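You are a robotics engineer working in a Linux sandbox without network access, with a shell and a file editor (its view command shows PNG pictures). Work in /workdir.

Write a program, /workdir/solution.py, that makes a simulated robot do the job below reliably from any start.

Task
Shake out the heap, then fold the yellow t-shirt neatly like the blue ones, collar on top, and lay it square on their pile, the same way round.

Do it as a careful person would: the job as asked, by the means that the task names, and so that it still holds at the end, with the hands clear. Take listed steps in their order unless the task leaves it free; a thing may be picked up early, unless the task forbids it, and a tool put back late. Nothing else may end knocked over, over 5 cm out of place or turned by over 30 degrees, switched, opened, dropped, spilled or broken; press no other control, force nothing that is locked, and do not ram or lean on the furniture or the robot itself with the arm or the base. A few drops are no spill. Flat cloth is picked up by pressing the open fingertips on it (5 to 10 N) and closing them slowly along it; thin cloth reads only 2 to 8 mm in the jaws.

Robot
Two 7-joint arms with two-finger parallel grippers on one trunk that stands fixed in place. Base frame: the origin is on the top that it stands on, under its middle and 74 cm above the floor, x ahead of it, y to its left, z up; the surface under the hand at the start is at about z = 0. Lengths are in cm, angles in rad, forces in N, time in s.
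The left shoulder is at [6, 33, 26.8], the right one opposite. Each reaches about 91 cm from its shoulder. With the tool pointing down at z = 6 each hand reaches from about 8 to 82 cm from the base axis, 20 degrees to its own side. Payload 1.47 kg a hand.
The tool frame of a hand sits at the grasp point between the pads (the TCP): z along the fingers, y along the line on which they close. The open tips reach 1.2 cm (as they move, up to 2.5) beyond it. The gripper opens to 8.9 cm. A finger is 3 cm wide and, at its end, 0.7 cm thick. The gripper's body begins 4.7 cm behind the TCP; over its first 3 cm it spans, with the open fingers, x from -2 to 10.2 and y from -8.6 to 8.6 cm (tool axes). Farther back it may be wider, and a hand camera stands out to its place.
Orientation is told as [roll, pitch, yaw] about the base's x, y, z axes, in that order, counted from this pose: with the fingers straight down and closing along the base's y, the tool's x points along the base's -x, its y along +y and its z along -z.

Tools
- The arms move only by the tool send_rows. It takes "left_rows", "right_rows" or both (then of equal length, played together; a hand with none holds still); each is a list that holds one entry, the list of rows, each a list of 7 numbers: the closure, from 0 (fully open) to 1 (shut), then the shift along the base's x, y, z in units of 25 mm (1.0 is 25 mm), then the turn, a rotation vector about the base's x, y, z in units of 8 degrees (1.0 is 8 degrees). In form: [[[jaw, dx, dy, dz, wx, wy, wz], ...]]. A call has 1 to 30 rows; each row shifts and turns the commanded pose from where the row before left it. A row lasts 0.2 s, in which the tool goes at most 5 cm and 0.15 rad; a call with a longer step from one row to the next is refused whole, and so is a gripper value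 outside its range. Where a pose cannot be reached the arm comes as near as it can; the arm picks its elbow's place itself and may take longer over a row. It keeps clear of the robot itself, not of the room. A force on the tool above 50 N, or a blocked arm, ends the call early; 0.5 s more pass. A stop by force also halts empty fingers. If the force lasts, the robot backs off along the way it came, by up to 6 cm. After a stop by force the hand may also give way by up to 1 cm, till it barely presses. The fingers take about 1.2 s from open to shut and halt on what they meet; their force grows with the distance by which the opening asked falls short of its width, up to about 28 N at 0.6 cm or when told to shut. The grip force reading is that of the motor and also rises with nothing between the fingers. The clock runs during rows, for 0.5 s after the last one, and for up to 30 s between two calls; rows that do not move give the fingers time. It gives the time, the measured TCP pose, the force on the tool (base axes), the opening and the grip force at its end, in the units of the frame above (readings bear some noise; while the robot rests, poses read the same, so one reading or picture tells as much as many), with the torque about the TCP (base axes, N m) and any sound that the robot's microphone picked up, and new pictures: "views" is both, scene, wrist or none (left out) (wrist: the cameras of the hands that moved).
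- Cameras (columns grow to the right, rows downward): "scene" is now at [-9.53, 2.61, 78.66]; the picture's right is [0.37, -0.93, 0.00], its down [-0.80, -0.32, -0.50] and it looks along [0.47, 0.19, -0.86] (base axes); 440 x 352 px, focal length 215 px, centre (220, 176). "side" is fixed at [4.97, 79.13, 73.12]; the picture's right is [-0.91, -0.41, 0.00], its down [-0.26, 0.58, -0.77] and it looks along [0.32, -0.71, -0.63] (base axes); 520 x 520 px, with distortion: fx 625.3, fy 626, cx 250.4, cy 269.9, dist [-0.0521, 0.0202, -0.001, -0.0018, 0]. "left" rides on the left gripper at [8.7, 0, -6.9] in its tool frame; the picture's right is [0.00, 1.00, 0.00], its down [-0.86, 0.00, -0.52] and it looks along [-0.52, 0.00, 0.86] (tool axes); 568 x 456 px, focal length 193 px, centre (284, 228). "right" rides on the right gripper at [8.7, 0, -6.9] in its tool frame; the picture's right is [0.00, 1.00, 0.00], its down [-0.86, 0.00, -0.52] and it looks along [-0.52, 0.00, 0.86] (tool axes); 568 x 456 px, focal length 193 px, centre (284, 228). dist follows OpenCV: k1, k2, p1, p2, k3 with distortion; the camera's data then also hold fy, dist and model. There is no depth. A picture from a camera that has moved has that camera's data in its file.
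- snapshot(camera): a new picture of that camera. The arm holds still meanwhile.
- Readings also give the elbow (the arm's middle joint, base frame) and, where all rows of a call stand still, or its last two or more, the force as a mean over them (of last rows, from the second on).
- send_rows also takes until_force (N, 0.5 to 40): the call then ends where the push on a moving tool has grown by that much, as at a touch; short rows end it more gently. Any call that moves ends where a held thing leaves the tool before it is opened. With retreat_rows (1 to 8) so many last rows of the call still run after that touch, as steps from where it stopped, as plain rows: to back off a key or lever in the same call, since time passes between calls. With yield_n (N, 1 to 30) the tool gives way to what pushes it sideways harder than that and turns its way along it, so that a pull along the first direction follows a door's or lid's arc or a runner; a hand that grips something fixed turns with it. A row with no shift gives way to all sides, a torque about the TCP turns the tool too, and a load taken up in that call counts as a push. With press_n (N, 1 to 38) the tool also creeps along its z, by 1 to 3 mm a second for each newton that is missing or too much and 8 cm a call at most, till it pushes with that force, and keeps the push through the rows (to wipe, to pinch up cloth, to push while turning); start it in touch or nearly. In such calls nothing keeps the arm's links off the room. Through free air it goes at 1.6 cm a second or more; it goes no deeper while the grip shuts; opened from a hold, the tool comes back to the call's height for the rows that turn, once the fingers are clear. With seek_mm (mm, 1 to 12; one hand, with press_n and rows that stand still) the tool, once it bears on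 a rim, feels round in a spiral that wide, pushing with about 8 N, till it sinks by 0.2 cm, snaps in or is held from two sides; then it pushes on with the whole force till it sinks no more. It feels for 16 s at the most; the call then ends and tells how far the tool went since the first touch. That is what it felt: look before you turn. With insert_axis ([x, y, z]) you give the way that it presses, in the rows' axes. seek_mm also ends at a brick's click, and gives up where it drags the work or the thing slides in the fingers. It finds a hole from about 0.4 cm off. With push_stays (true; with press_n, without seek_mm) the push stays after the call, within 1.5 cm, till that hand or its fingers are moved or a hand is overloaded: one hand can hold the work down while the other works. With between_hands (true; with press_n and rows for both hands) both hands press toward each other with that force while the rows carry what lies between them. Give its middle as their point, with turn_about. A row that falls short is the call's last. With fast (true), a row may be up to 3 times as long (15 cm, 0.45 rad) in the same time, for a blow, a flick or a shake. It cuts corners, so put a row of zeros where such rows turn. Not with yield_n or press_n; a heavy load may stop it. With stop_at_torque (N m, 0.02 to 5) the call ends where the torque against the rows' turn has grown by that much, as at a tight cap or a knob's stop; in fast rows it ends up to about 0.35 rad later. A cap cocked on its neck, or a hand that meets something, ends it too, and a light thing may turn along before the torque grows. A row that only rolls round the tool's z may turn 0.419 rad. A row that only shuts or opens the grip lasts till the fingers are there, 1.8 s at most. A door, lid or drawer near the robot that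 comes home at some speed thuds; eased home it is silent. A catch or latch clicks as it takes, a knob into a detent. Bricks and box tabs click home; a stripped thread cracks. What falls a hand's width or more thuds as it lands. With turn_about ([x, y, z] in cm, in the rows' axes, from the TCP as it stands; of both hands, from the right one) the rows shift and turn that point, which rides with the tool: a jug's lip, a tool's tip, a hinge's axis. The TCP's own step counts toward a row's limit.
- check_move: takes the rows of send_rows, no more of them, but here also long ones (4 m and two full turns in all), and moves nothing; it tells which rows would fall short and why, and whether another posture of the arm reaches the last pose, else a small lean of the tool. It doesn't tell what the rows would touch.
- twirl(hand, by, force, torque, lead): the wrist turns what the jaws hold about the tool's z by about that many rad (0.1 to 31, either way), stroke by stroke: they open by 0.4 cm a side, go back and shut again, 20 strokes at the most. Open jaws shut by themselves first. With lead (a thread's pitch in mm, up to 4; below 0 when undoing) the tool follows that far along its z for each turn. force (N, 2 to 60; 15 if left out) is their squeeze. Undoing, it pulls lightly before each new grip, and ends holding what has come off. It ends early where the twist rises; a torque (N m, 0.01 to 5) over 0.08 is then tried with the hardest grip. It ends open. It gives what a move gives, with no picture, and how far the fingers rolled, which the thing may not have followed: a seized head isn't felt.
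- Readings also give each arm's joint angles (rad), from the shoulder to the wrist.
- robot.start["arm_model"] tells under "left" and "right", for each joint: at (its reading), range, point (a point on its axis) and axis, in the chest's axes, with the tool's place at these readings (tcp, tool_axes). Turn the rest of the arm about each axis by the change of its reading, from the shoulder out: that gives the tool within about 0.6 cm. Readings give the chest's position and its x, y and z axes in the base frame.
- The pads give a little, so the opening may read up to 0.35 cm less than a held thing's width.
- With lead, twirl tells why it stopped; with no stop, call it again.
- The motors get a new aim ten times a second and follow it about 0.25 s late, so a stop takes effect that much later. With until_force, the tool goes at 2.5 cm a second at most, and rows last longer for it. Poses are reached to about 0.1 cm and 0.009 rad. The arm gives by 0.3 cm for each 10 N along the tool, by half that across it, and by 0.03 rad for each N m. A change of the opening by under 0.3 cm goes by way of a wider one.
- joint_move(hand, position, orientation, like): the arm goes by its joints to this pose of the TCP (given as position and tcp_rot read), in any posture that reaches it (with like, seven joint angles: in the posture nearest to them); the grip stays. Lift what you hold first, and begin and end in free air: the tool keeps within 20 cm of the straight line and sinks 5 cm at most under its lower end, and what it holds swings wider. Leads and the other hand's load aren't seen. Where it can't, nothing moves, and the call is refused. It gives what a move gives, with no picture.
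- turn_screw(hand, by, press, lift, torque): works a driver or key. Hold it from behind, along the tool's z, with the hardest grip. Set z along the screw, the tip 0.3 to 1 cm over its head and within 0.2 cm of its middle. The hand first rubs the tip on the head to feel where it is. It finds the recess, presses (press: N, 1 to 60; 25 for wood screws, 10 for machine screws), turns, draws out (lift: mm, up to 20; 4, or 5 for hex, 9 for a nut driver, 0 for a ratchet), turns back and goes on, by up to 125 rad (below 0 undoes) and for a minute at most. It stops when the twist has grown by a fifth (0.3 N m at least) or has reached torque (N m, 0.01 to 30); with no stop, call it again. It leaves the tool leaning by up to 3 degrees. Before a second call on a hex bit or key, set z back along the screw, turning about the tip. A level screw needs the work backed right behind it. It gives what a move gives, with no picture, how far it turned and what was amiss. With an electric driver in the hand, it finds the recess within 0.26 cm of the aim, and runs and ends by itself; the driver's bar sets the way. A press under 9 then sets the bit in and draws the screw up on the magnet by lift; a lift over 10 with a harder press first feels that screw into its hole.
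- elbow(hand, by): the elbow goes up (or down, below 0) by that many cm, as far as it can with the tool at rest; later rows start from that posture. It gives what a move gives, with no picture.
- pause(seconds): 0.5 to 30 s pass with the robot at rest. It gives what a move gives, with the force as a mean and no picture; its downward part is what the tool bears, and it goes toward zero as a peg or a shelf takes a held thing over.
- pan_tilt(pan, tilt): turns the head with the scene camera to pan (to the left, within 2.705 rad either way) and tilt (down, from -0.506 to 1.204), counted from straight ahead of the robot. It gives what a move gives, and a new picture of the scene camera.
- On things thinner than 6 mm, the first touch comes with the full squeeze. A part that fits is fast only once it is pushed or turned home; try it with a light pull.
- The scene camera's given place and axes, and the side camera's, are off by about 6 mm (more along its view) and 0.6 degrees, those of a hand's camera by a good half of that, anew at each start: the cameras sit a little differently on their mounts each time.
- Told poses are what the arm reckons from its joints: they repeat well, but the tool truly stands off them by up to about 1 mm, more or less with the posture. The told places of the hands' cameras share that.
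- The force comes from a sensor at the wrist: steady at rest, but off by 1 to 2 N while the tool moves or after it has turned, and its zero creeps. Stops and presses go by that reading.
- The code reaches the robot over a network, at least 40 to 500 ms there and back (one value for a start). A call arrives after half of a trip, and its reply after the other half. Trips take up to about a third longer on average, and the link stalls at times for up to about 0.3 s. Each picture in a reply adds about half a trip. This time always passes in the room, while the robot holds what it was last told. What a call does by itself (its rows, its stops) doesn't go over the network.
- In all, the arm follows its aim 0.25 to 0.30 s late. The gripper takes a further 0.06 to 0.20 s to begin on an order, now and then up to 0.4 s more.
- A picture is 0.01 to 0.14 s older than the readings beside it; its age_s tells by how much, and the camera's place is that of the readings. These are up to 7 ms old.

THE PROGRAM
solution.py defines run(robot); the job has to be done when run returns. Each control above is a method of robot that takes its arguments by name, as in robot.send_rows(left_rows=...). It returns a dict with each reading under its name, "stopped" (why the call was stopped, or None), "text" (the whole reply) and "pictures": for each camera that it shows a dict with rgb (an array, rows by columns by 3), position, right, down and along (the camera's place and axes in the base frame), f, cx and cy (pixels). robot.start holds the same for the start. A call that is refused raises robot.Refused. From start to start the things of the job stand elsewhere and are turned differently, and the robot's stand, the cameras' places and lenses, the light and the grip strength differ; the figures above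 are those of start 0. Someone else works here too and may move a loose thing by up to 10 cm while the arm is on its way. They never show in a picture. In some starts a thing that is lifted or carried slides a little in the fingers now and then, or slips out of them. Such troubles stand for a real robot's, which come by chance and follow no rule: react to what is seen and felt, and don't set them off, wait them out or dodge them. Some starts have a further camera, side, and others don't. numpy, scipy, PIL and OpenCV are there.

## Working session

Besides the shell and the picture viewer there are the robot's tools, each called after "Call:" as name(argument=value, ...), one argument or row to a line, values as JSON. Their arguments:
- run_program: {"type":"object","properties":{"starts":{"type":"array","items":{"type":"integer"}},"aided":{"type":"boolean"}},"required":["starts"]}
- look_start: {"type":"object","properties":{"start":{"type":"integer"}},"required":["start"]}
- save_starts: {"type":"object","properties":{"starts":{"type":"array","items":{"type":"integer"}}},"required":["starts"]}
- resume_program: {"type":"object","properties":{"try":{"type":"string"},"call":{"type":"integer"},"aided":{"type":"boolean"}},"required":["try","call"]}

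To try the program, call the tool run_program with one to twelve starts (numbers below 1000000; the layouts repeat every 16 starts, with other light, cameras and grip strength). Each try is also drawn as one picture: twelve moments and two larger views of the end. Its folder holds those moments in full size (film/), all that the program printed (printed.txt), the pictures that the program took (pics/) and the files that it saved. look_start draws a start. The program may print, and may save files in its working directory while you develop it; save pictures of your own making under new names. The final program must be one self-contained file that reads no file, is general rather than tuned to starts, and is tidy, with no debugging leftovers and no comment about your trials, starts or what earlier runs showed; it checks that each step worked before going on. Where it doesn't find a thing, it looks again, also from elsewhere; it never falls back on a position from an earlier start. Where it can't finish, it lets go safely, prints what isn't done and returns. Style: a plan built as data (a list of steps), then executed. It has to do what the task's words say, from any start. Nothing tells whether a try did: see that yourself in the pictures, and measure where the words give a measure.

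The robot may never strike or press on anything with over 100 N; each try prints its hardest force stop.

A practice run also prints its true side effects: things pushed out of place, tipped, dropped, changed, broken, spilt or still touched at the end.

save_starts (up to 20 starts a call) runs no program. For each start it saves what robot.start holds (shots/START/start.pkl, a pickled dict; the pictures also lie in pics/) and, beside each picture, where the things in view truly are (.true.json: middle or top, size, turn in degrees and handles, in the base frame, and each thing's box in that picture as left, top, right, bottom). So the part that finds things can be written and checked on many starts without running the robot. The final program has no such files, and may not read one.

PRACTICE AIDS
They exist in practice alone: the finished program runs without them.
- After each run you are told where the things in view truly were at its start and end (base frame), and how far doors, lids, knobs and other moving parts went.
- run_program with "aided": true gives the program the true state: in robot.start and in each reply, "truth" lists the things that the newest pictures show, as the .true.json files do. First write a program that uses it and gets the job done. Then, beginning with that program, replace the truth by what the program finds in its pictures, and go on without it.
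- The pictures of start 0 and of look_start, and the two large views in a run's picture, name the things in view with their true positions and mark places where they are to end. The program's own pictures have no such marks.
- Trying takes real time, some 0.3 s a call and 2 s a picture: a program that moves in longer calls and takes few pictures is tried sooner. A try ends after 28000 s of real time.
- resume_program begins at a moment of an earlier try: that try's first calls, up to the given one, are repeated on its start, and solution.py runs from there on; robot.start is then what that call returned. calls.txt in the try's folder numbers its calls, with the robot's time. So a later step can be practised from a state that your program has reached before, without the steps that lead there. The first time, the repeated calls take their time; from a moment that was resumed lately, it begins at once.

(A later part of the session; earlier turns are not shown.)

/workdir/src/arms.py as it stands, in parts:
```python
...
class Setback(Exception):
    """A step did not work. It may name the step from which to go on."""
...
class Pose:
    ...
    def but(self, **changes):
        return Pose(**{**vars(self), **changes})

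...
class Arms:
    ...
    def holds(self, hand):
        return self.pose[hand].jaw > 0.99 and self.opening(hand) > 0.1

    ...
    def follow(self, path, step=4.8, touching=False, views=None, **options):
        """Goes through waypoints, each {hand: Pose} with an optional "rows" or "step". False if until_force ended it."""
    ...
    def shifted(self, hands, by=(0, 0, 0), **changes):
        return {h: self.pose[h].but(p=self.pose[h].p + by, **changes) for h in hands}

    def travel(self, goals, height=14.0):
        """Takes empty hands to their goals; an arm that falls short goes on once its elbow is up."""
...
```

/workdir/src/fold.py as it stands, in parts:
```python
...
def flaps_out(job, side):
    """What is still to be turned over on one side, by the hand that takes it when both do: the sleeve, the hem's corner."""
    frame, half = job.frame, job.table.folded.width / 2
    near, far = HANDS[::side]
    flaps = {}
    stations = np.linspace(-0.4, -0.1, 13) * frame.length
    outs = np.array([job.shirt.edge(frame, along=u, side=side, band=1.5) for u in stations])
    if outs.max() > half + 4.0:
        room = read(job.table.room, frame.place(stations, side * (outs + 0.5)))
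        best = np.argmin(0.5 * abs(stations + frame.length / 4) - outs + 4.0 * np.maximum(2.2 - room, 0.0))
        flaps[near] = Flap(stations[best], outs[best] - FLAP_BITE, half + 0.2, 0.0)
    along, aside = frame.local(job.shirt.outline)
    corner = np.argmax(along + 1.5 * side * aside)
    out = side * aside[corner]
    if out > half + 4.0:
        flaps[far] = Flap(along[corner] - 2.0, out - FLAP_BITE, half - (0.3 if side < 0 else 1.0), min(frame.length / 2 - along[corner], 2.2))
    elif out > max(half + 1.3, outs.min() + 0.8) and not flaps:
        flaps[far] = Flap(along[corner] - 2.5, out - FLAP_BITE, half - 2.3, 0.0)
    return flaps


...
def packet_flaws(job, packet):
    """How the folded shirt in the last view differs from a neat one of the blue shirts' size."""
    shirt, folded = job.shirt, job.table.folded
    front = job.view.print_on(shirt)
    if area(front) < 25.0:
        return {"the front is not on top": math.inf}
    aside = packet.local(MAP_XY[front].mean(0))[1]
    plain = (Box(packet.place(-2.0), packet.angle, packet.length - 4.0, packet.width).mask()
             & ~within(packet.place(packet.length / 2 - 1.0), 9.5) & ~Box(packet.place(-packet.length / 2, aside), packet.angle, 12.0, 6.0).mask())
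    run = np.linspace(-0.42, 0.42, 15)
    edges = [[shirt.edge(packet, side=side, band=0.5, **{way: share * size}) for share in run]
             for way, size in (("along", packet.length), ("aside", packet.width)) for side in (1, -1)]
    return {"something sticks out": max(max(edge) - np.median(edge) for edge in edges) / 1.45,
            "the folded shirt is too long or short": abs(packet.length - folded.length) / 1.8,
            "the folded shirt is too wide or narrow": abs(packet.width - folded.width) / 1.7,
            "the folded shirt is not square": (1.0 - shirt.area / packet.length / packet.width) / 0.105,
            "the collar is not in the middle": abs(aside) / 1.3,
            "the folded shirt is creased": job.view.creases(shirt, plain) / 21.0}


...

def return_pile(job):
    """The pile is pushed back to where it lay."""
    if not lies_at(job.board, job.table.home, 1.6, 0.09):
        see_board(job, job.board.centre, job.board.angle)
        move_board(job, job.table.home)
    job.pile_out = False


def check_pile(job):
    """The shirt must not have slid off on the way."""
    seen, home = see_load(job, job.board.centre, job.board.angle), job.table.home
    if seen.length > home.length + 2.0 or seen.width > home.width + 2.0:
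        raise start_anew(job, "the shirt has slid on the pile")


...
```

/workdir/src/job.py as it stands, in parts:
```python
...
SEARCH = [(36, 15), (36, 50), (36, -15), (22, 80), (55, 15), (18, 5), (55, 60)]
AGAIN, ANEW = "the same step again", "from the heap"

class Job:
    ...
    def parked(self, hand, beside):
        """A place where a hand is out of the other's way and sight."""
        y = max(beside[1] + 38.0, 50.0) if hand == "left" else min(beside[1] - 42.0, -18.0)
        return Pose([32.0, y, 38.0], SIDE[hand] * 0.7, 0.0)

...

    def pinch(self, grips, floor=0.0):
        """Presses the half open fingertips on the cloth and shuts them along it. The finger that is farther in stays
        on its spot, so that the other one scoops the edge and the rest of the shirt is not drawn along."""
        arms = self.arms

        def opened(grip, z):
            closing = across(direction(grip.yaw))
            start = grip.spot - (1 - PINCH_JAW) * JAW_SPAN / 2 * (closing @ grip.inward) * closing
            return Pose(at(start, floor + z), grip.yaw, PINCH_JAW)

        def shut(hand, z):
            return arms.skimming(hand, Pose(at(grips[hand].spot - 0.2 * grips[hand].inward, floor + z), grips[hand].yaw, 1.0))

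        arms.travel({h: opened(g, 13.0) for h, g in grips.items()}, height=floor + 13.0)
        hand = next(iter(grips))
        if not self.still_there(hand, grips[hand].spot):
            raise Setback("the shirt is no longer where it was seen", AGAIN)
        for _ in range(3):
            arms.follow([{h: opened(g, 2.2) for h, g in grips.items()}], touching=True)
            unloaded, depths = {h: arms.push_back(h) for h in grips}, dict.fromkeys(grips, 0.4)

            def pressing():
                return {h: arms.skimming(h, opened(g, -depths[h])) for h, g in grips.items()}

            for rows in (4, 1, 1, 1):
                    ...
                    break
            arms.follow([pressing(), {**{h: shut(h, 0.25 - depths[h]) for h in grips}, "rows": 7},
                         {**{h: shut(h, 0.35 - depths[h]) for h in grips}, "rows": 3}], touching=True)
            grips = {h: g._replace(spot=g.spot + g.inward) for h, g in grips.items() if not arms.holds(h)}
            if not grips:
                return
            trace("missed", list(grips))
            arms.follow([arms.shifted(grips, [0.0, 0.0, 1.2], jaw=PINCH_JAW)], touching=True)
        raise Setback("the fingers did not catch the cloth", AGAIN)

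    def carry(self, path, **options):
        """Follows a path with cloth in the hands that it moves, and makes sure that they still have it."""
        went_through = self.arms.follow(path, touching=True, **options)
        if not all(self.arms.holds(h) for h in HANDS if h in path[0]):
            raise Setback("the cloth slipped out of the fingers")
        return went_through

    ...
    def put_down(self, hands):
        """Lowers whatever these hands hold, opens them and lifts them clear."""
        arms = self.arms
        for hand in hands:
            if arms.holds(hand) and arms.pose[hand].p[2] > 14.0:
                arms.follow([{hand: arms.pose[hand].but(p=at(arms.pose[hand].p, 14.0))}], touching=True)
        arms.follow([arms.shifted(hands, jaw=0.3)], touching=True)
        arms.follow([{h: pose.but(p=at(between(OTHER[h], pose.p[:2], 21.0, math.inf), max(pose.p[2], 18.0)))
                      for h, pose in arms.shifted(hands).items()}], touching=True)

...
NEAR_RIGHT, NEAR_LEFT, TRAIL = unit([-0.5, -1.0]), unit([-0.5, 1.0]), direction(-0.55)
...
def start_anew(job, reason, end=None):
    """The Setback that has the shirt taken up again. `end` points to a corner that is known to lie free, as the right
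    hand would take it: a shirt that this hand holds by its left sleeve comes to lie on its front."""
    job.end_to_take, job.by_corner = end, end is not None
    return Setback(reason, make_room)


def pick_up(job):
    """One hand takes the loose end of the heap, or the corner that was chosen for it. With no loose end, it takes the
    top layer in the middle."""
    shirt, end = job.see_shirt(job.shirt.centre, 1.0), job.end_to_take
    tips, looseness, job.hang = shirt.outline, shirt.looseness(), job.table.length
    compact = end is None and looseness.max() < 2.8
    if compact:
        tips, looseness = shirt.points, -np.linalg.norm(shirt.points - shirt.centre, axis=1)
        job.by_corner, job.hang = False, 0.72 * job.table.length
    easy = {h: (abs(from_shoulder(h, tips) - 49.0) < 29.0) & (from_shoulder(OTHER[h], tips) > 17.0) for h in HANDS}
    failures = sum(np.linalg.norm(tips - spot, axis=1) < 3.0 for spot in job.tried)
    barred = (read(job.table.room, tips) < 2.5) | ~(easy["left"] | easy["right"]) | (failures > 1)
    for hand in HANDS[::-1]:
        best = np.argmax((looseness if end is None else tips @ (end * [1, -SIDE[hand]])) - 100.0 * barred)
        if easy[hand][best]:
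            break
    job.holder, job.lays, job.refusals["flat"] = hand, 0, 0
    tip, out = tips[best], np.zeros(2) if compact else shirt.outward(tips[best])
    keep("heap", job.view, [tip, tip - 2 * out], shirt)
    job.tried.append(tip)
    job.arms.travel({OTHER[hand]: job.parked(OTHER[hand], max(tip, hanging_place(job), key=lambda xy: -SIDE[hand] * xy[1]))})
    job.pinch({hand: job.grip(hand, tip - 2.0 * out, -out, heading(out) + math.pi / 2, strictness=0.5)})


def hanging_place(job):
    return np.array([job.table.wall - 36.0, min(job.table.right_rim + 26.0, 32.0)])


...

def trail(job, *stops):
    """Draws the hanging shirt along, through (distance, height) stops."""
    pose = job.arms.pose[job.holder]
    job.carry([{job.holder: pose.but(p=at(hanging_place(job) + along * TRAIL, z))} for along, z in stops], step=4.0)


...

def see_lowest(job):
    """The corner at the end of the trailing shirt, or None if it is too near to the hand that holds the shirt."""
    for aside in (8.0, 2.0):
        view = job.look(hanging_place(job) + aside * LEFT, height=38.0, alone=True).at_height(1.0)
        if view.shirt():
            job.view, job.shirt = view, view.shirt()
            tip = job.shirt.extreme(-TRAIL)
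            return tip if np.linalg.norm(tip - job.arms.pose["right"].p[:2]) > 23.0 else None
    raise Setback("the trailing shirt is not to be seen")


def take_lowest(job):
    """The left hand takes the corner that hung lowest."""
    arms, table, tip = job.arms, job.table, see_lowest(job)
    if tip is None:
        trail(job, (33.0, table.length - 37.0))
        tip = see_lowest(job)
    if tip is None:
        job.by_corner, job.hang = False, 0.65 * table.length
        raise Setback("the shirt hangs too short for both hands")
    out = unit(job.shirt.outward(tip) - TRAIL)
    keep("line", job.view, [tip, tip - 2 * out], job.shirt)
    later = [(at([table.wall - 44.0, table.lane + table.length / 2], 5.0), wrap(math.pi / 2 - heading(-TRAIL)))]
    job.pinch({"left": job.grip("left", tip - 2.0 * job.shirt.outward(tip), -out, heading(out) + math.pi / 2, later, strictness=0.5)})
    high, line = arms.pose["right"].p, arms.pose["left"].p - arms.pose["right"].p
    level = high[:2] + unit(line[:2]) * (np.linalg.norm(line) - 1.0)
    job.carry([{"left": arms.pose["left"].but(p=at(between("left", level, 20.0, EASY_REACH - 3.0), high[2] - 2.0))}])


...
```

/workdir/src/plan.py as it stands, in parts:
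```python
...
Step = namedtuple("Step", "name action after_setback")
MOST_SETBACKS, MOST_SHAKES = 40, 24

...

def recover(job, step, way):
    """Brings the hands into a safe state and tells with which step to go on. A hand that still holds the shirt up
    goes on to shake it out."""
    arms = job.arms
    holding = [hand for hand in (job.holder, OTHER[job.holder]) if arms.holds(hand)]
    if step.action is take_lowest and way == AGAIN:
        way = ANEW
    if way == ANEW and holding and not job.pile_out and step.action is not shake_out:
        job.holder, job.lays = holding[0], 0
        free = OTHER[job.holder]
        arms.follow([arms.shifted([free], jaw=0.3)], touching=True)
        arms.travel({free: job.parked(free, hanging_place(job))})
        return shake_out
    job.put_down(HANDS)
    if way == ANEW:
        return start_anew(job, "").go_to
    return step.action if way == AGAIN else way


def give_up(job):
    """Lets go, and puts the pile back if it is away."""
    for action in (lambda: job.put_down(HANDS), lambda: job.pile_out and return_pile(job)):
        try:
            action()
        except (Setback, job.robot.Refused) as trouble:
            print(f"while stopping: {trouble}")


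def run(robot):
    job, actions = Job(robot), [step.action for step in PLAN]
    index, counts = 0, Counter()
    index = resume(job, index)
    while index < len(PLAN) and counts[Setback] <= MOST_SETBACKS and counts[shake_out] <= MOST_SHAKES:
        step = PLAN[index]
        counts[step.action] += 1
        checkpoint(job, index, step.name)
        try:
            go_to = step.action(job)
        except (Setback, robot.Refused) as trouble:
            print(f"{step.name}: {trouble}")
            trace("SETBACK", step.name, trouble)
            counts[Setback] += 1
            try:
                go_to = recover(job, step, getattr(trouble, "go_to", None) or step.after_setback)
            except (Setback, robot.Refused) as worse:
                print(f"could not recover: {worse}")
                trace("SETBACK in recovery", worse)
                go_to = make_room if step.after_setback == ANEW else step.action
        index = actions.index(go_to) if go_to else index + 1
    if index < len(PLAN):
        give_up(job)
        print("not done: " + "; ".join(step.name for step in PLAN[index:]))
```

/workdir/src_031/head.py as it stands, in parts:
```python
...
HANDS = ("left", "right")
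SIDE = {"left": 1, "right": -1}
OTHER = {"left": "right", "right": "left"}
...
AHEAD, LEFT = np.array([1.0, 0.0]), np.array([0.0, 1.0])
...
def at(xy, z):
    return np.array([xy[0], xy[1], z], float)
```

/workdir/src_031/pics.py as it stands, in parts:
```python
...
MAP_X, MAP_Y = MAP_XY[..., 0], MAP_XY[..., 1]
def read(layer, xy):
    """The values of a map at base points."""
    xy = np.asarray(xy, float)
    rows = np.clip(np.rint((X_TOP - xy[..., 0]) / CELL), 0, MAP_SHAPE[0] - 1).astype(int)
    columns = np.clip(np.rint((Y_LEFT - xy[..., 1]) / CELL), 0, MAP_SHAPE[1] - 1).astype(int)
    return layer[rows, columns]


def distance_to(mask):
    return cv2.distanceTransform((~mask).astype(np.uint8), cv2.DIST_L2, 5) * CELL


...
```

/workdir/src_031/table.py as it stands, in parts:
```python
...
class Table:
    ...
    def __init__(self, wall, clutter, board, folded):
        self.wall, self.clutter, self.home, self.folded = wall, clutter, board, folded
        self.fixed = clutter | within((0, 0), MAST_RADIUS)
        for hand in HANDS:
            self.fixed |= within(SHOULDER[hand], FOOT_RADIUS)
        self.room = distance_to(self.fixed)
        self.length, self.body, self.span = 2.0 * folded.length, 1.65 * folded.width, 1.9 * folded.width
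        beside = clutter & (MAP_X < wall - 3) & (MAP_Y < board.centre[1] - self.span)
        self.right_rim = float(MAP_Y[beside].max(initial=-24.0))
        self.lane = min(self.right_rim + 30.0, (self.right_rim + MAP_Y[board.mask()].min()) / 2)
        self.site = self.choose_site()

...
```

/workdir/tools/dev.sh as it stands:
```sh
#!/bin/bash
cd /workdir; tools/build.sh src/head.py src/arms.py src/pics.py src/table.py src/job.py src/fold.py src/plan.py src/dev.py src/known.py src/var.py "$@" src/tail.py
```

View /workdir/view/a.png

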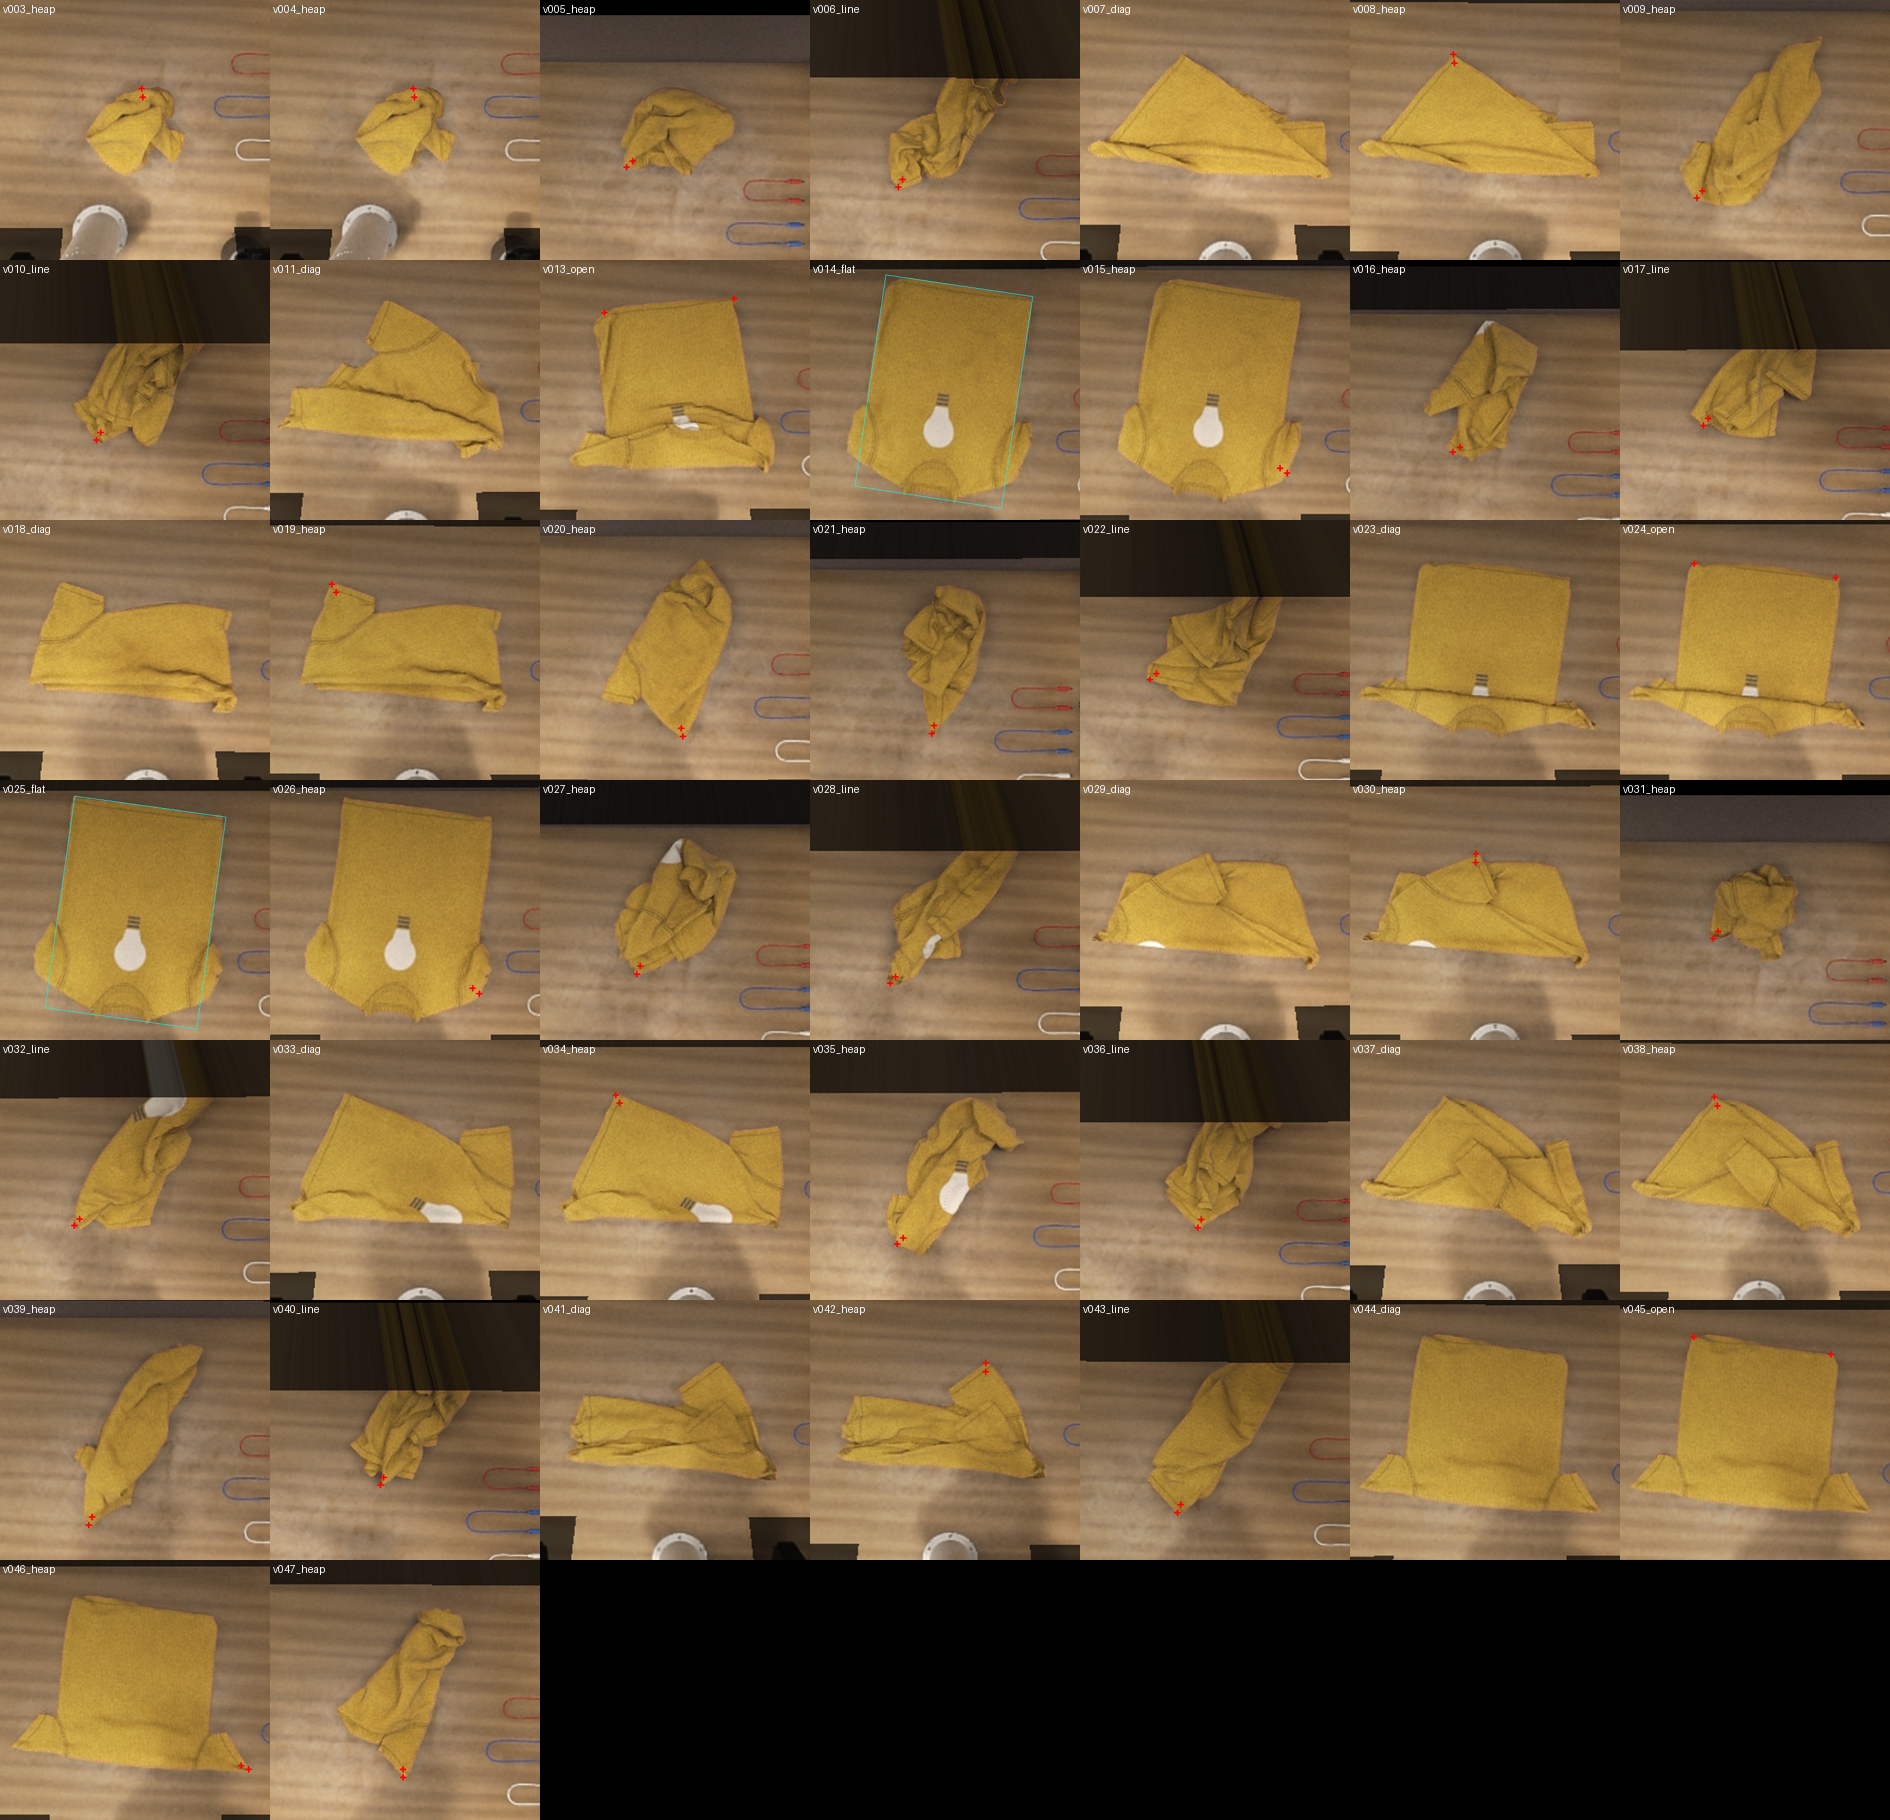

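```bash
cd /workdir; cp -r src src_039; for d in runs/039_start* runs/03[1-8]_start*; do [ -f $d/log.txt ] && grep -h 'JUDGE packet' $d/log.txt | sed -E "s/.*JUDGE packet ([0-9]).*'[^']*creased': ([0-9.]+)(.*)/\1:\2\3/" | awk -v d=$d '{printf "%s%s ", $1, (NF>1?"L":"")}END{print d}'; done | grep -v '^runs' | tr -d '},' | head -50; grep -h '^flap' runs/039_start*/log.txt runs/03[1-8]_start*/log.txt | awk '{print $2,$3,$4,$5,$6,$7,$8}' | tr -d '[]' | awk '$4<9.5' | head -20
```

```text
0:0.1 0:0.12L runs/039_start49
0:0.17 0:0.3L runs/039_start50
0:0.1 0:0.17L runs/039_start51
0:0.97 0:0.77L runs/039_start52
0:0.78 0:0.91L runs/039_start53
0:0.93 0:0.3L 1:0.68 1:0.07L runs/039_start54
0:0.2 0:0.11L runs/039_start55
0:0.27 0:0.17L runs/039_start56
0:0.16 0:0.04L runs/039_start57
0:0.3 0:0.39L runs/039_start58
0:0.13 0:0.33L runs/039_start60
0:0.3 0:0.28L runs/031_start32
0:0.49 0:0.49L runs/031_start34
0:0.46 0:0.35L runs/031_start35
0:0.08 0:0.13L runs/031_start36
0:0.21 0:0.08L runs/031_start39
0:0.34 0:0.03L runs/031_start40
0:0.26 0:0.15L runs/031_start41
0:0.38 0:0.03L runs/031_start44
0:0.95 0:0.66L runs/031_start46
0:0.36L runs/033_start35
0:0.43L runs/034_start35
0:0.37L runs/035_start35
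0:0.48L runs/036_start35
0:0.3L runs/037_start35
1 22. 10.9 8.3 0.  left
```

```bash
cd /workdir; grep -nE '^(side|flap|JUDGE side)' runs/039_start58/log.txt | cut -c1-200 | head -20; grep -B3 -A3 -E '#[0-9]+ r[0-9]+ t[0-9.]+ [a-z]' runs/039_start57/log.txt | cut -c1-260 | grep -v ' T ' | grep -A3 -B3 -iE 'force' | head -60
```

```text
112:side -1 <44.2 9.2 -2.1deg 48.0x34.1> 14.3 19.3 19.9 20.4 17.0 17.0 16.9 17.1 16.8 | 18.0 20.0 20.6 17.7 17.2 17.3 17.1 16.9 17.2
113:flap -1 [-12.   18.   10.8   0. ] right -0.06
114:flap -1 [21.7 15.  10.3  0.3] left -3.21
126:side -1 <44.3 9.2 -1.9deg 48.0x34.1> 14.9 19.0 20.0 20.4 17.1 17.0 16.9 17.1 16.7 | 10.2 10.2 10.3 10.4 10.5 10.3 10.1 10.0 9.6
127:JUDGE side 0 {'folded side sticks out': -0.05, 'e is folded in too far': 0.36}
131:side 1 <44.3 9.2 -1.9deg 48.0x34.1> 14.9 19.0 20.0 20.4 17.0 17.0 16.9 17.1 16.7 | 10.2 10.2 10.3 10.4 10.5 10.3 10.1 10.0 9.6
133:flap 1 [-12.   17.8  10.8   0. ] left -0.06
147:side 1 <44.3 9.2 -1.9deg 48.0x34.1> 9.9 10.5 10.5 10.9 11.1 11.5 12.1 13.1 14.2 | 10.2 10.2 10.3 10.4 10.5 10.3 10.1 10.0 9.6
149:flap 1 [22.  10.9  8.3  0. ] left -3.07
160:side 1 <44.5 9.2 -2.2deg 48.0x34.1> 10.0 10.5 10.4 10.6 10.6 10.3 9.7 8.6 8.1 | 10.3 10.3 10.4 10.4 10.2 10.3 10.1 9.9 9.4
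161:JUDGE side 0 {'folded side sticks out': 0.04, 'e is folded in too far': 1.01}
451:side -1 <44.6 8.0 -0.6deg 48.3x34.0> 14.1 20.4 19.9 17.7 17.0 17.1 17.1 16.9 17.5 | 18.7 19.9 20.3 17.8 17.2 17.2 16.9 17.1 16.8
452:flap -1 [-12.1  17.7  10.8   0. ] right -0.02
453:flap -1 [21.3 13.9 10.3  0.8] left -3.2
465:side -1 <45.1 7.9 -0.2deg 48.3x34.0> 14.0 20.6 20.1 17.8 17.1 17.1 16.9 16.9 17.2 | 10.2 10.2 10.2 10.4 10.4 10.4 10.4 10.1 9.8
466:JUDGE side 1 {'folded side sticks out': -0.08, 'e is folded in too far': 0.26}
470:side 1 <45.1 7.9 -0.4deg 48.3x34.0> 14.7 20.5 20.0 17.8 17.1 17.1 16.9 17.0 17.2 | 10.3 10.3 10.2 10.4 10.4 10.4 10.3 10.0 9.8
472:flap 1 [-12.1  18.4  10.8   0. ] left -0.01
486:side 1 <45.2 7.9 -0.2deg 48.3x34.0> 9.3 9.6 9.6 9.9 10.1 10.2 12.2 14.7 16.7 | 9.9 9.9 10.1 10.4 10.4 10.3 10.3 10.1 9.8
488:flap 1 [19.5 14.3  9.6  2.2] left -3.03
  #93 r1514 t237.1  L[23.3 14.5 23.9] F[2.8 -0.4 1.0] o0.28 j 0.4 -0.8 0.1 ez50 R[55.7 -0.9 25.7] F[-0.3 -0.7 -0.4] o0.38 j -1.8 -0.7 0.7 ez48
STEP lay it out corner to corner @93 r1514
  #94 r1539 t240.0  L[37.6 32.6 41.4] F[1.5 -0.2 0.8] o0.28 j 0.8 -0.6 -1.4 ez54 R[33.6 -2.0 41.2] F[-0.3 -0.5 -0.4] o0.38 j -0.8 -0.7 2.1 ez50
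  #95 r1578 t245.2 stopped in row 22 (left hand): the force on the tool changed by as much as was asked; the commanded pose now lies on the row's line, as far along as the tool got L[38.6 40.3 41.4] F[-0.2 -0.9 -0.5] o0.28 j 0.8 -0.6 -1.6 ez53 R[32.7 -9.8 41.2
off left [3.84 0.01] [39.  44.1 39. ] stopped in row 22 (left hand): the force on the tool changed by as much as was asked; the commanded pose now lies on the row's line, as far along as the tool got
off right [3.87 0.01] [ 32.  -13.6  39. ] stopped in row 22 (left hand): the force on the tool changed by as much as was asked; the commanded pose now lies on the row's line, as far along as the tool got
taut 50.446090757433794
--
hover left 0.0 0.0
  #107 r1690 t270.7  L[55.0 23.0 4.6] F[1.1 0.0 0.7] o4.23 j 0.1 0.4 -0.6 ez52 R[16.2 -11.5 4.6] F[0.3 0.1 0.4] o4.23 j 1.1 -0.4 -1.2 ez56
  #108 r1703 t272.3  L[55.1 23.0 2.6] F[-1.0 -0.1 9.9] o4.27 j 0.1 0.4 -0.6 ez51 R[16.4 -11.2 2.5] F[2.5 1.6 9.8] o4.41 j 1.1 -0.3 -1.2 ez56
  #109 r1715 t273.9 stopped in row 5 (right hand): the force on the tool passed its limit at 50 N (the readings are from after the stop); the commanded pose is now the measured one L[54.7 22.4 2.8] F[0.2 -0.2 2.4] o1.68 j 0.1 0.4 -0.6 ez51 R[16.8 -10.8 2.6] F[
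off left [1.34 0.01] [53.5 21.7 -0. ] stops so far: 1, the hardest at 50 N | stopped in row 5 (right hand): the force on the tool passed its limit at 50 N (the readings are from after the stop); the commanded pose is now the measured one
off right [1.16 0.  ] [ 17.8 -10.3  -0. ] stops so far: 1, the hardest at 50 N | stopped in row 5 (right hand): the force on the tool passed its limit at 50 N (the readings are from after the stop); the commanded pose is now the measured one
SETBACK lay it out by the sleeves stopped in row 5 (right hand): the force on the tool passed its limit at 50 N (the readings are from after the stop); the commanded pose is now the measured one
--
hover left 0.0 0.0
  #121 r1770 t301.5  L[26.6 40.6 4.6] F[0.1 -0.3 -0.1] o4.3 j -0.2 -0.5 1.4 ez55 R[32.0 -28.9 40.4] F[0.1 -0.4 0.2] o8.86 j 0.4 -0.7 1.0 ez53
  #122 r1776 t303.0  L[26.9 40.7 2.4] F[1.8 -0.5 6.5] o4.41 j -0.2 -0.3 1.4 ez56 R[32.0 -28.9 40.4] F[0.1 -0.5 0.2] o8.86 j 0.4 -0.7 1.0 ez53
  #123 r1795 t306.8 stopped in row 6 (left hand): the force on the tool passed its limit at 50 N (the readings are from after the stop); the commanded pose is now the measured one L[26.7 40.8 2.6] F[-0.5 -0.1 3.1] o1.19 j -0.2 -0.3 1.4 ez56 R[32.0 -28.9 40.4] 
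off left [0.33 0.01] [26.5 40.7 -0.2] stops so far: 2, the hardest at 50 N | stopped in row 6 (left hand): the force on the tool passed its limit at 50 N (the readings are from after the stop); the commanded pose is now the measured one
SETBACK pick up the heap stopped in row 6 (left hand): the force on the tool passed its limit at 50 N (the readings are from after the stop); the commanded pose is now the measured one
  #124 r1802 t308.4  L[26.6 40.8 2.5] F[0.2 0.2 -0.3] o6.26 j -0.2 -0.3 1.4 ez56 R[32.0 -28.9 40.4] F[-0.2 -0.3 0.2] o6.23 j 0.4 -0.7 1.0 ez53
--
  #158 r2196 t390.8  L[21.6 9.3 23.9] F[1.0 0.1 0.2] o0.8 j 0.9 -0.7 0.2 ez53 R[55.5 -1.0 25.9] F[-0.1 -0.5 0.1] o0.38 j 0.3 0.4 1.2 ez52
STEP lay it out corner to corner @158 r2196
  #159 r2221 t394.6  L[37.4 32.2 41.5] F[-0.4 -0.3 -0.7] o0.77 j 1.3 -0.8 -1.4 ez49 R[33.4 -1.9 41.4] F[0.1 0.0 0.3] o0.38 j 0.5 -0.2 2.7 ez56
  #160 r2249 t398.5 stopped in row 16 (right hand): the force on the tool changed by as much as was asked; the commanded pose now lies on the row's line, as far along as the tool got L[38.1 37.6 41.5] F[0.0 -1.1 -0.4] o0.77 j 1.3 -0.9 -1.5 ez48 R[32.8 -7.2 41.
off left [6.53 0.01] [39.  44.1 39. ] stops so far: 2, the hardest at 50 N | stopped in row 16 (right hand): the force on the tool changed by as much as was asked; the commanded pose now lies on the row's line, as far along as the tool got
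off right [6.36 0.01] [ 32.  -13.6  39. ] stops so far: 2, the hardest at 50 N | stopped in row 16 (right hand): the force on the tool changed by as much as was asked; the commanded pose now lies on the row's line, as far along as the tool got
taut 45.2115482636997
--
  #173 r2363 t425.1  L[57.6 24.2 2.6] F[-1.0 0.4 9.9] o4.27 j 0.4 0.5 -0.8 ez50 R[19.6 -6.4 2.4] F[1.0 1.8 12.5] o4.51 j 2.0 -0.1 -0.9 ez56
  #174 r2386 t428.0  L[56.2 23.0 2.7] F[2.1 0.3 5.3] o0.32 j 0.4 0.5 -0.8 ez51 R[20.8 -5.5 2.8] F[-2.4 -2.0 10.5] o1.61 j 2.1 -0.1 -1.0 ez56
  #175 r2421 t431.8  L[35.4 32.8 47.9] F[1.4 -0.5 0.4] o0.32 j 0.3 -0.5 0.1 ez55 R[35.6 -8.3 47.8] F[0.4 0.7 -0.5] o0.28 j 2.3 -0.6 -2.0 ez53
  #176 r2437 t435.6 stopped in row 15 (left hand): the force on the tool changed by as much as was asked; the commanded pose now lies on the row's line, as far along as the tool got L[35.5 37.9 47.9] F[0.1 -0.9 -0.1] o0.32 j 0.3 -0.5 0.0 ez55 R[35.6 -13.5 47.8
off left [4.55 0.01] [35.5 42.5 45.5] stops so far: 2, the hardest at 50 N | stopped in row 15 (left hand): the force on the tool changed by as much as was asked; the commanded pose now lies on the row's line, as far along as the tool got
off right [4.53 0.01] [ 35.5 -18.   45.5] stops so far: 2, the hardest at 50 N | stopped in row 15 (left hand): the force on the tool changed by as much as was asked; the commanded pose now lies on the row's line, as far along as the tool got
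taut 51.3978518344527
--
  #188 r2509 t465.7  L[49.4 26.6 2.6] F[-3.3 -1.5 6.5] o4.3 j 0.7 0.3 -3.0 ez53 R[47.9 -4.4 2.5] F[-1.8 0.8 7.0] o4.3 j 1.2 0.5 -2.9 ez50
  #189 r2525 t468.6  L[49.7 25.9 2.7] F[-2.0 -0.5 4.8] o0.28 j 0.7 0.3 -3.0 ez53 R[48.2 -3.2 2.7] F[0.4 -0.3 5.3] o0.32 j 1.2 0.6 -2.8 ez49
  #190 r2545 t472.1  L[36.4 23.6 53.7] F[-2.4 -0.2 -1.6] o0.28 j 0.8 -0.3 -2.5 ez56 R[34.4 -4.4 53.8] F[0.0 0.2 -0.4] o0.32 j 1.5 0.0 -2.3 ez56
  #191 r2554 t474.3 stopped in row 7 (right hand): the force on the tool changed by as much as was asked; the commanded pose now lies on the row's line, as far along as the tool got L[36.5 25.3 53.7] F[-0.3 -1.4 -0.2] o0.28 j 0.8 -0.3 -2.6 ez56 R[34.3 -6.0 53.
off left [10.28  0.18] [37.3 35.6 51. ] stops so far: 2, the hardest at 50 N | stopped in row 7 (right hand): the force on the tool changed by as much as was asked; the commanded pose now lies on the row's line, as far along as the tool got
off right [10.14  0.  ] [ 33.7 -16.1  51. ] stops so far: 2, the hardest at 50 N | stopped in row 7 (right hand): the force on the tool changed by as much as was asked; the commanded pose now lies on the row's line, as far along as the tool got
taut 31.399666365012248
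--
  #219 r2839 t551.9  L[32.1 21.2 23.9] F[2.5 0.0 1.9] o0.35 j 0.3 -0.7 -0.3 ez53 R[55.6 -0.8 25.7] F[-0.5 -0.1 -0.1] o0.45 j 0.6 0.4 -2.0 ez52
STEP lay it out corner to corner @219 r2839
  #220 r2859 t555.0  L[37.4 30.7 41.5] F[1.4 -0.1 1.2] o0.35 j 0.6 -0.5 -1.3 ez54 R[33.6 -0.2 41.2] F[-0.4 -0.6 -0.2] o0.45 j 0.8 -0.1 -0.8 ez57
  #221 r2890 t560.4 stopped in row 23 (right hand): the force on the tool changed by as much as was asked; the commanded pose now lies on the row's line, as far along as the tool got L[38.4 38.9 41.5] F[-0.2 -0.9 -0.3] o0.35 j 0.5 -0.5 -1.5 ez55 R[32.6 -8.3 41
off left [3.66 0.01] [38.8 42.5 39. ] stops so far: 2, the hardest at 50 N | stopped in row 23 (right hand): the force on the tool changed by as much as was asked; the commanded pose now lies on the row's line, as far along as the tool got
off right [3.73 0.  ] [ 32.2 -12.   39. ] stops so far: 2, the hardest at 50 N | stopped in row 23 (right hand): the force on the tool changed by as much as was asked; the commanded pose now lies on the row's line, as far along as the tool got
taut 47.575341001397526
--
  #235 r2987 t591.4  L[51.7 20.1 2.6] F[-1.8 0.2 11.1] o4.38 j 0.5 0.4 -0.7 ez52 R[19.4 -8.9 2.5] F[2.5 1.2 9.5] o4.48 j 1.2 -0.2 -1.2 ez57
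  #236 r3004 t594.4  L[50.5 19.0 2.8] F[2.1 1.0 4.0] o0.28 j 0.6 0.3 -0.7 ez53 R[20.6 -7.7 2.9] F[-2.6 -2.3 14.5] o0.38 j 1.2 -0.1 -1.2 ez56
  #237 r3022 t597.6  L[35.4 31.9 47.9] F[0.6 -0.3 0.1] o0.24 j 0.4 -0.5 0.2 ez55 R[35.5 -7.3 47.9] F[0.2 0.3 0.0] o0.38 j 1.3 -0.2 -2.4 ez56
  #238 r3033 t600.2 stopped in row 9 (left hand): the force on the tool changed by as much as was asked; the commanded pose now lies on the row's line, as far along as the tool got L[35.5 34.5 47.9] F[-0.1 -1.0 -0.4] o0.24 j 0.4 -0.5 0.1 ez55 R[35.5 -10.0 47.9
```

```bash
cd /workdir; cat > /tmp/sh2.py <<'E'
import glob,sys
from PIL import Image,ImageDraw
tiles=[]
for d,sel in (('039_start53',[-1]),('039_start52',[-1]),('031_start46',[-1]),('039_start54',[-1]),('031_start34',[-1]),('039_start49',[-1])):
    for tag in ('strip','packet','load'):
        fs=sorted(glob.glob(f'/workdir/runs/{d}/v*_{tag}.jpg'))
        if not fs: continue
        f=fs[-1] if tag!='load' else fs[-1]
        im=Image.open(f).resize((310,310)); ImageDraw.Draw(im).text((3,3),d+' '+f.split('/')[-1][:-4],fill='white'); tiles.append(im)
C=6;R=(len(tiles)+C-1)//C
sheet=Image.new('RGB',(310*C,310*R))
for i,im in enumerate(tiles): sheet.paste(im,((i%C)*310,(i//C)*310))
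sheet.save('/workdir/view/a.png'); print(len(tiles))
E
python3 /tmp/sh2.py
```

```text
18
```

View /workdir/view/a.png

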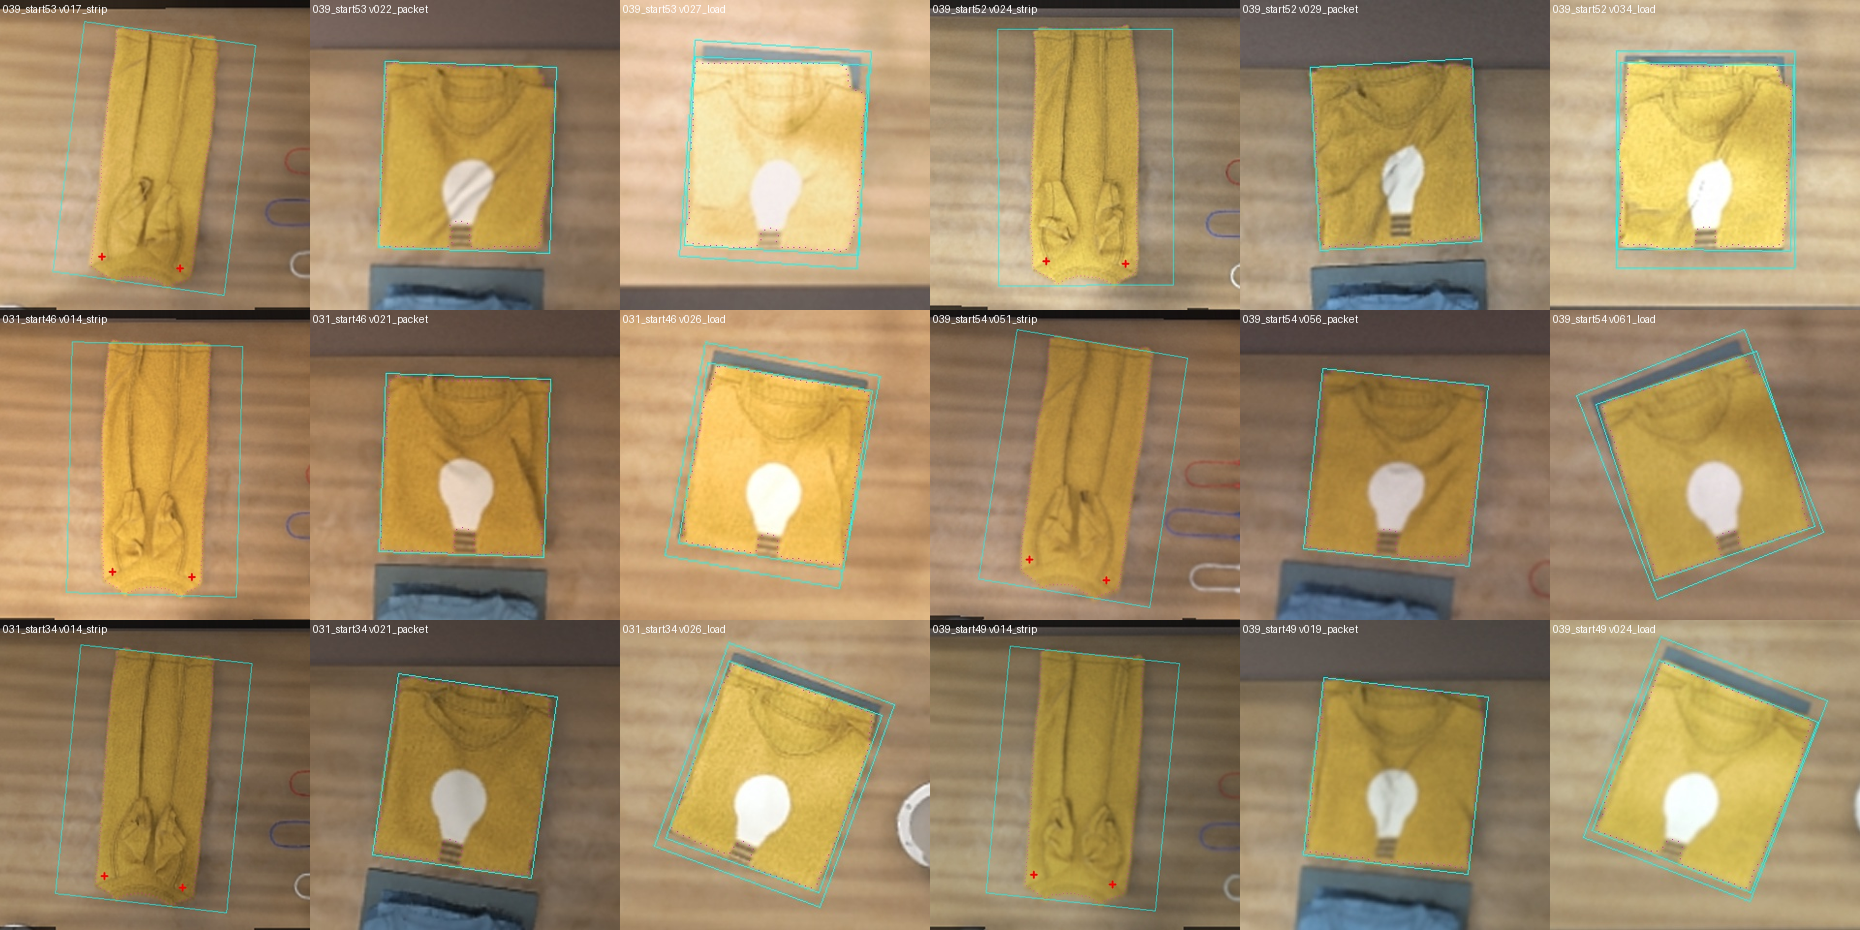

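```bash
cd /workdir; cat > /tmp/ed.py <<'E'
import re
def sub(f,a,b):
    s=open(f).read(); assert s.count(a)==1,(f,a,s.count(a)); open(f,'w').write(s.replace(a,b))
J='src/job.py'
sub(J,'AGAIN, ANEW = "the same step again", "from the heap"','ANEW, AGAIN, PERSIST = "from the heap", "the same step again, a few times", "the same step again"')
sub(J,'''    def pinch(self, grips, floor=0.0):
        """Presses the half''','''    def pinch(self, grips, floor=0.0):
        """Takes hold of the cloth. Where that fails the shirt still lies as it did, so the step can be tried again."""
        try:
            self.press_and_shut(grips, floor)
        except Setback as trouble:
            raise Setback(str(trouble), AGAIN) from trouble

    def press_and_shut(self, grips, floor):
        """Presses the half''')
sub(J,'raise Setback("the shirt is no longer where it was seen", AGAIN)','raise Setback("the shirt is no longer where it was seen")')
sub(J,'raise Setback("the fingers did not catch the cloth", AGAIN)','raise Setback("the fingers did not catch the cloth")')
sub(J,'''        arms.follow([arms.shifted(hands, jaw=0.3)], touching=True)
        arms.follow([{h: pose.but(''','''        arms.follow([{h: arms.pose[h].but(jaw=min(arms.pose[h].jaw, 0.3)) for h in hands}], touching=True)
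        arms.follow([{h: pose.but(''')
sub(J,'''    """The Setback that has the shirt taken up again. `end` points to a corner that is known to lie free, as the right
    hand would take it: a shirt that this hand holds by its left sleeve comes to lie on its front."""''',
'''    """The Setback that has the shirt taken up again. `end` points to a corner that is known to lie free. A shirt that
    the right hand holds by its left sleeve comes to lie on its front."""''')
sub(J,'''    for hand in HANDS[::-1]:
        best = np.argmax((looseness if end is None else tips @ (end * [1, -SIDE[hand]])) - 100.0 * barred)
        if easy[hand][best]:
            break
''','''    best = np.argmax((looseness if end is None else tips @ end) - 100.0 * barred)
    hand = "right" if easy["right"][best] else "left"
''')
s=open(J).read()
a=s.index('def trail(job'); b=s.index('def see_lowest')
s=s[:a]+'''def trail(job, way, *stops, aside=(0.0, 0.0)):
    """Draws the hanging shirt along, through (distance, height) stops."""
    pose, origin = job.arms.pose[job.holder], hanging_place(job) + aside
    job.carry([{job.holder: pose.but(p=at(origin + along * way, z))} for along, z in stops], step=4.0)


def trail_out(job):
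    """The right hand lowers the shirt by a corner, so that the opposite one lies out on the table. A corner in the left
    hand is first laid down for it; a shirt that hangs by no corner is laid down to be taken by its lowest one."""
    if job.by_corner and job.holder == "left":
        trail(job, -LEFT, (-36.0, job.hang + 6.0), (-30.0, job.hang - 1.0), (2.0, 9.0), (8.0, 2.5), aside=6.0 * AHEAD)
        job.end_to_take = -LEFT
    else:
        trail(job, TRAIL, (-2.0, job.hang + 6.0), (4.0, job.hang - 1.0), (27.0, job.hang - 25.0))
        if job.by_corner:
            return None
        job.end_to_take, job.by_corner = -TRAIL, True
    job.put_down([job.holder])
    return pick_up


'''+s[b:]
open(J,'w').write(s)
sub(J,'trail(job, (33.0, table.length - 37.0))','trail(job, TRAIL, (33.0, table.length - 37.0))')
sub('src/table.py','self.room = distance_to(self.fixed)\n','self.room = distance_to(self.fixed | (MAP_X > wall - 1.5))\n')
sub('src/fold.py','half - 2.3, 0.0)','half - 1.4, 0.0)')
sub('src/fold.py','plain) / 21.0}','plain) / 20.0}')
P='src/plan.py'
sub(P,'MOST_SETBACKS, MOST_SHAKES = 40, 24','MOST_REPEATS, MOST_SETBACKS, MOST_SHAKES = 3, 40, 18')
for n in ('survey','make_room','return_pile','check_pile'): sub(P,f', {n}, AGAIN)',f', {n}, PERSIST)')
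s=open(P).read()
a=s.index('def recover'); b=s.index('def give_up')
s=s[:a]+'''def way_on(step, trouble, repeats):
    """What follows a setback: ANEW, AGAIN or an earlier step's action."""
    way = getattr(trouble, "go_to", None) or step.after_setback
    if way not in (AGAIN, PERSIST):
        return way
    return AGAIN if step.after_setback == PERSIST or (repeats < MOST_REPEATS and step.action is not take_lowest) else ANEW


def recover(job, step, way):
    """Brings the hands into a safe state and tells with which step to go on. A hand that still holds the shirt up
    goes on to shake it out."""
    arms = job.arms
    holding = [hand for hand in (job.holder, OTHER[job.holder]) if arms.holds(hand)]
    if way == ANEW and holding and not job.pile_out and step.action is not shake_out:
        job.holder, job.lays = holding[0], 0
        free = OTHER[job.holder]
        arms.follow([arms.shifted([free], jaw=0.3)], touching=True)
        arms.travel({free: job.parked(free, hanging_place(job))})
        return shake_out
    job.put_down(HANDS)
    if way == ANEW:
        return start_anew(job, "").go_to
    return step.action if way == AGAIN else way


'''+s[b:]
s=s.replace('index, counts = 0, Counter()','index, repeats, counts = 0, 0, Counter()')
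s=s.replace('recover(job, step, getattr(trouble, "go_to", None) or step.after_setback)','recover(job, step, way_on(step, trouble, repeats))')
s=s.replace('''        index = actions.index(go_to) if go_to else index + 1
''','''        repeats = repeats + 1 if go_to is step.action else 0
        index = actions.index(go_to) if go_to else index + 1
''')
open(P,'w').write(s)
E
python3 /tmp/ed.py && tools/dev.sh && timeout 550 python3 tools/dry.py | grep -vE 'elbow|UNWIND|push|^pile|^hover|JUDGE|^flap|^side' | tail -30
```

```text
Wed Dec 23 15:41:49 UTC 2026
STEP pick up the heap @148 r6
STEP shake it out @155 r6
STEP trail it on the table @157 r6
STEP pick up the heap @161 r6
STEP shake it out @168 r7
STEP trail it on the table @170 r7
STEP take its lowest corner @171 r7
STEP lay it out corner to corner @177 r7
taut 60.169254233264404
STEP lay it out by the sleeves @186 r7
collar <45.1 -1.3 123.0deg 0.0x35.0> 0.21 924.875
taut 60.169254233264404
STEP lay it flat by the hem @199 r7
taut 60.169254233264404
STEP see that it lies flat @214 r7
flat <42.6 4.0 -5.6deg 47.9x33.9> site <42.3 3.4 -8.0deg 48.2x35.0> 1634
STEP fold in the right side @216 r8
STEP fold in the left side @218 r8
STEP fold the collar end over @220 r8
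STEP see that it is folded neatly @228 r8
packet <57.3 1.5 -10.0deg 23.2x24.4> 0.918
STEP bring the pile up to it @230 r8
station <29.7 6.4 -10.0deg 28.0x22.9>
STEP lay it on the pile @239 r10
packet <57.3 1.5 -10.0deg 23.2x24.4> 0.918
gap 2.499999999999991
STEP see that it lies square on the pile @249 r10
  #262 r11 t640.6  L[29.9 6.1 46.5] F[0.
see that it lies square on the pile: test
cpu 11.514599800109863
```

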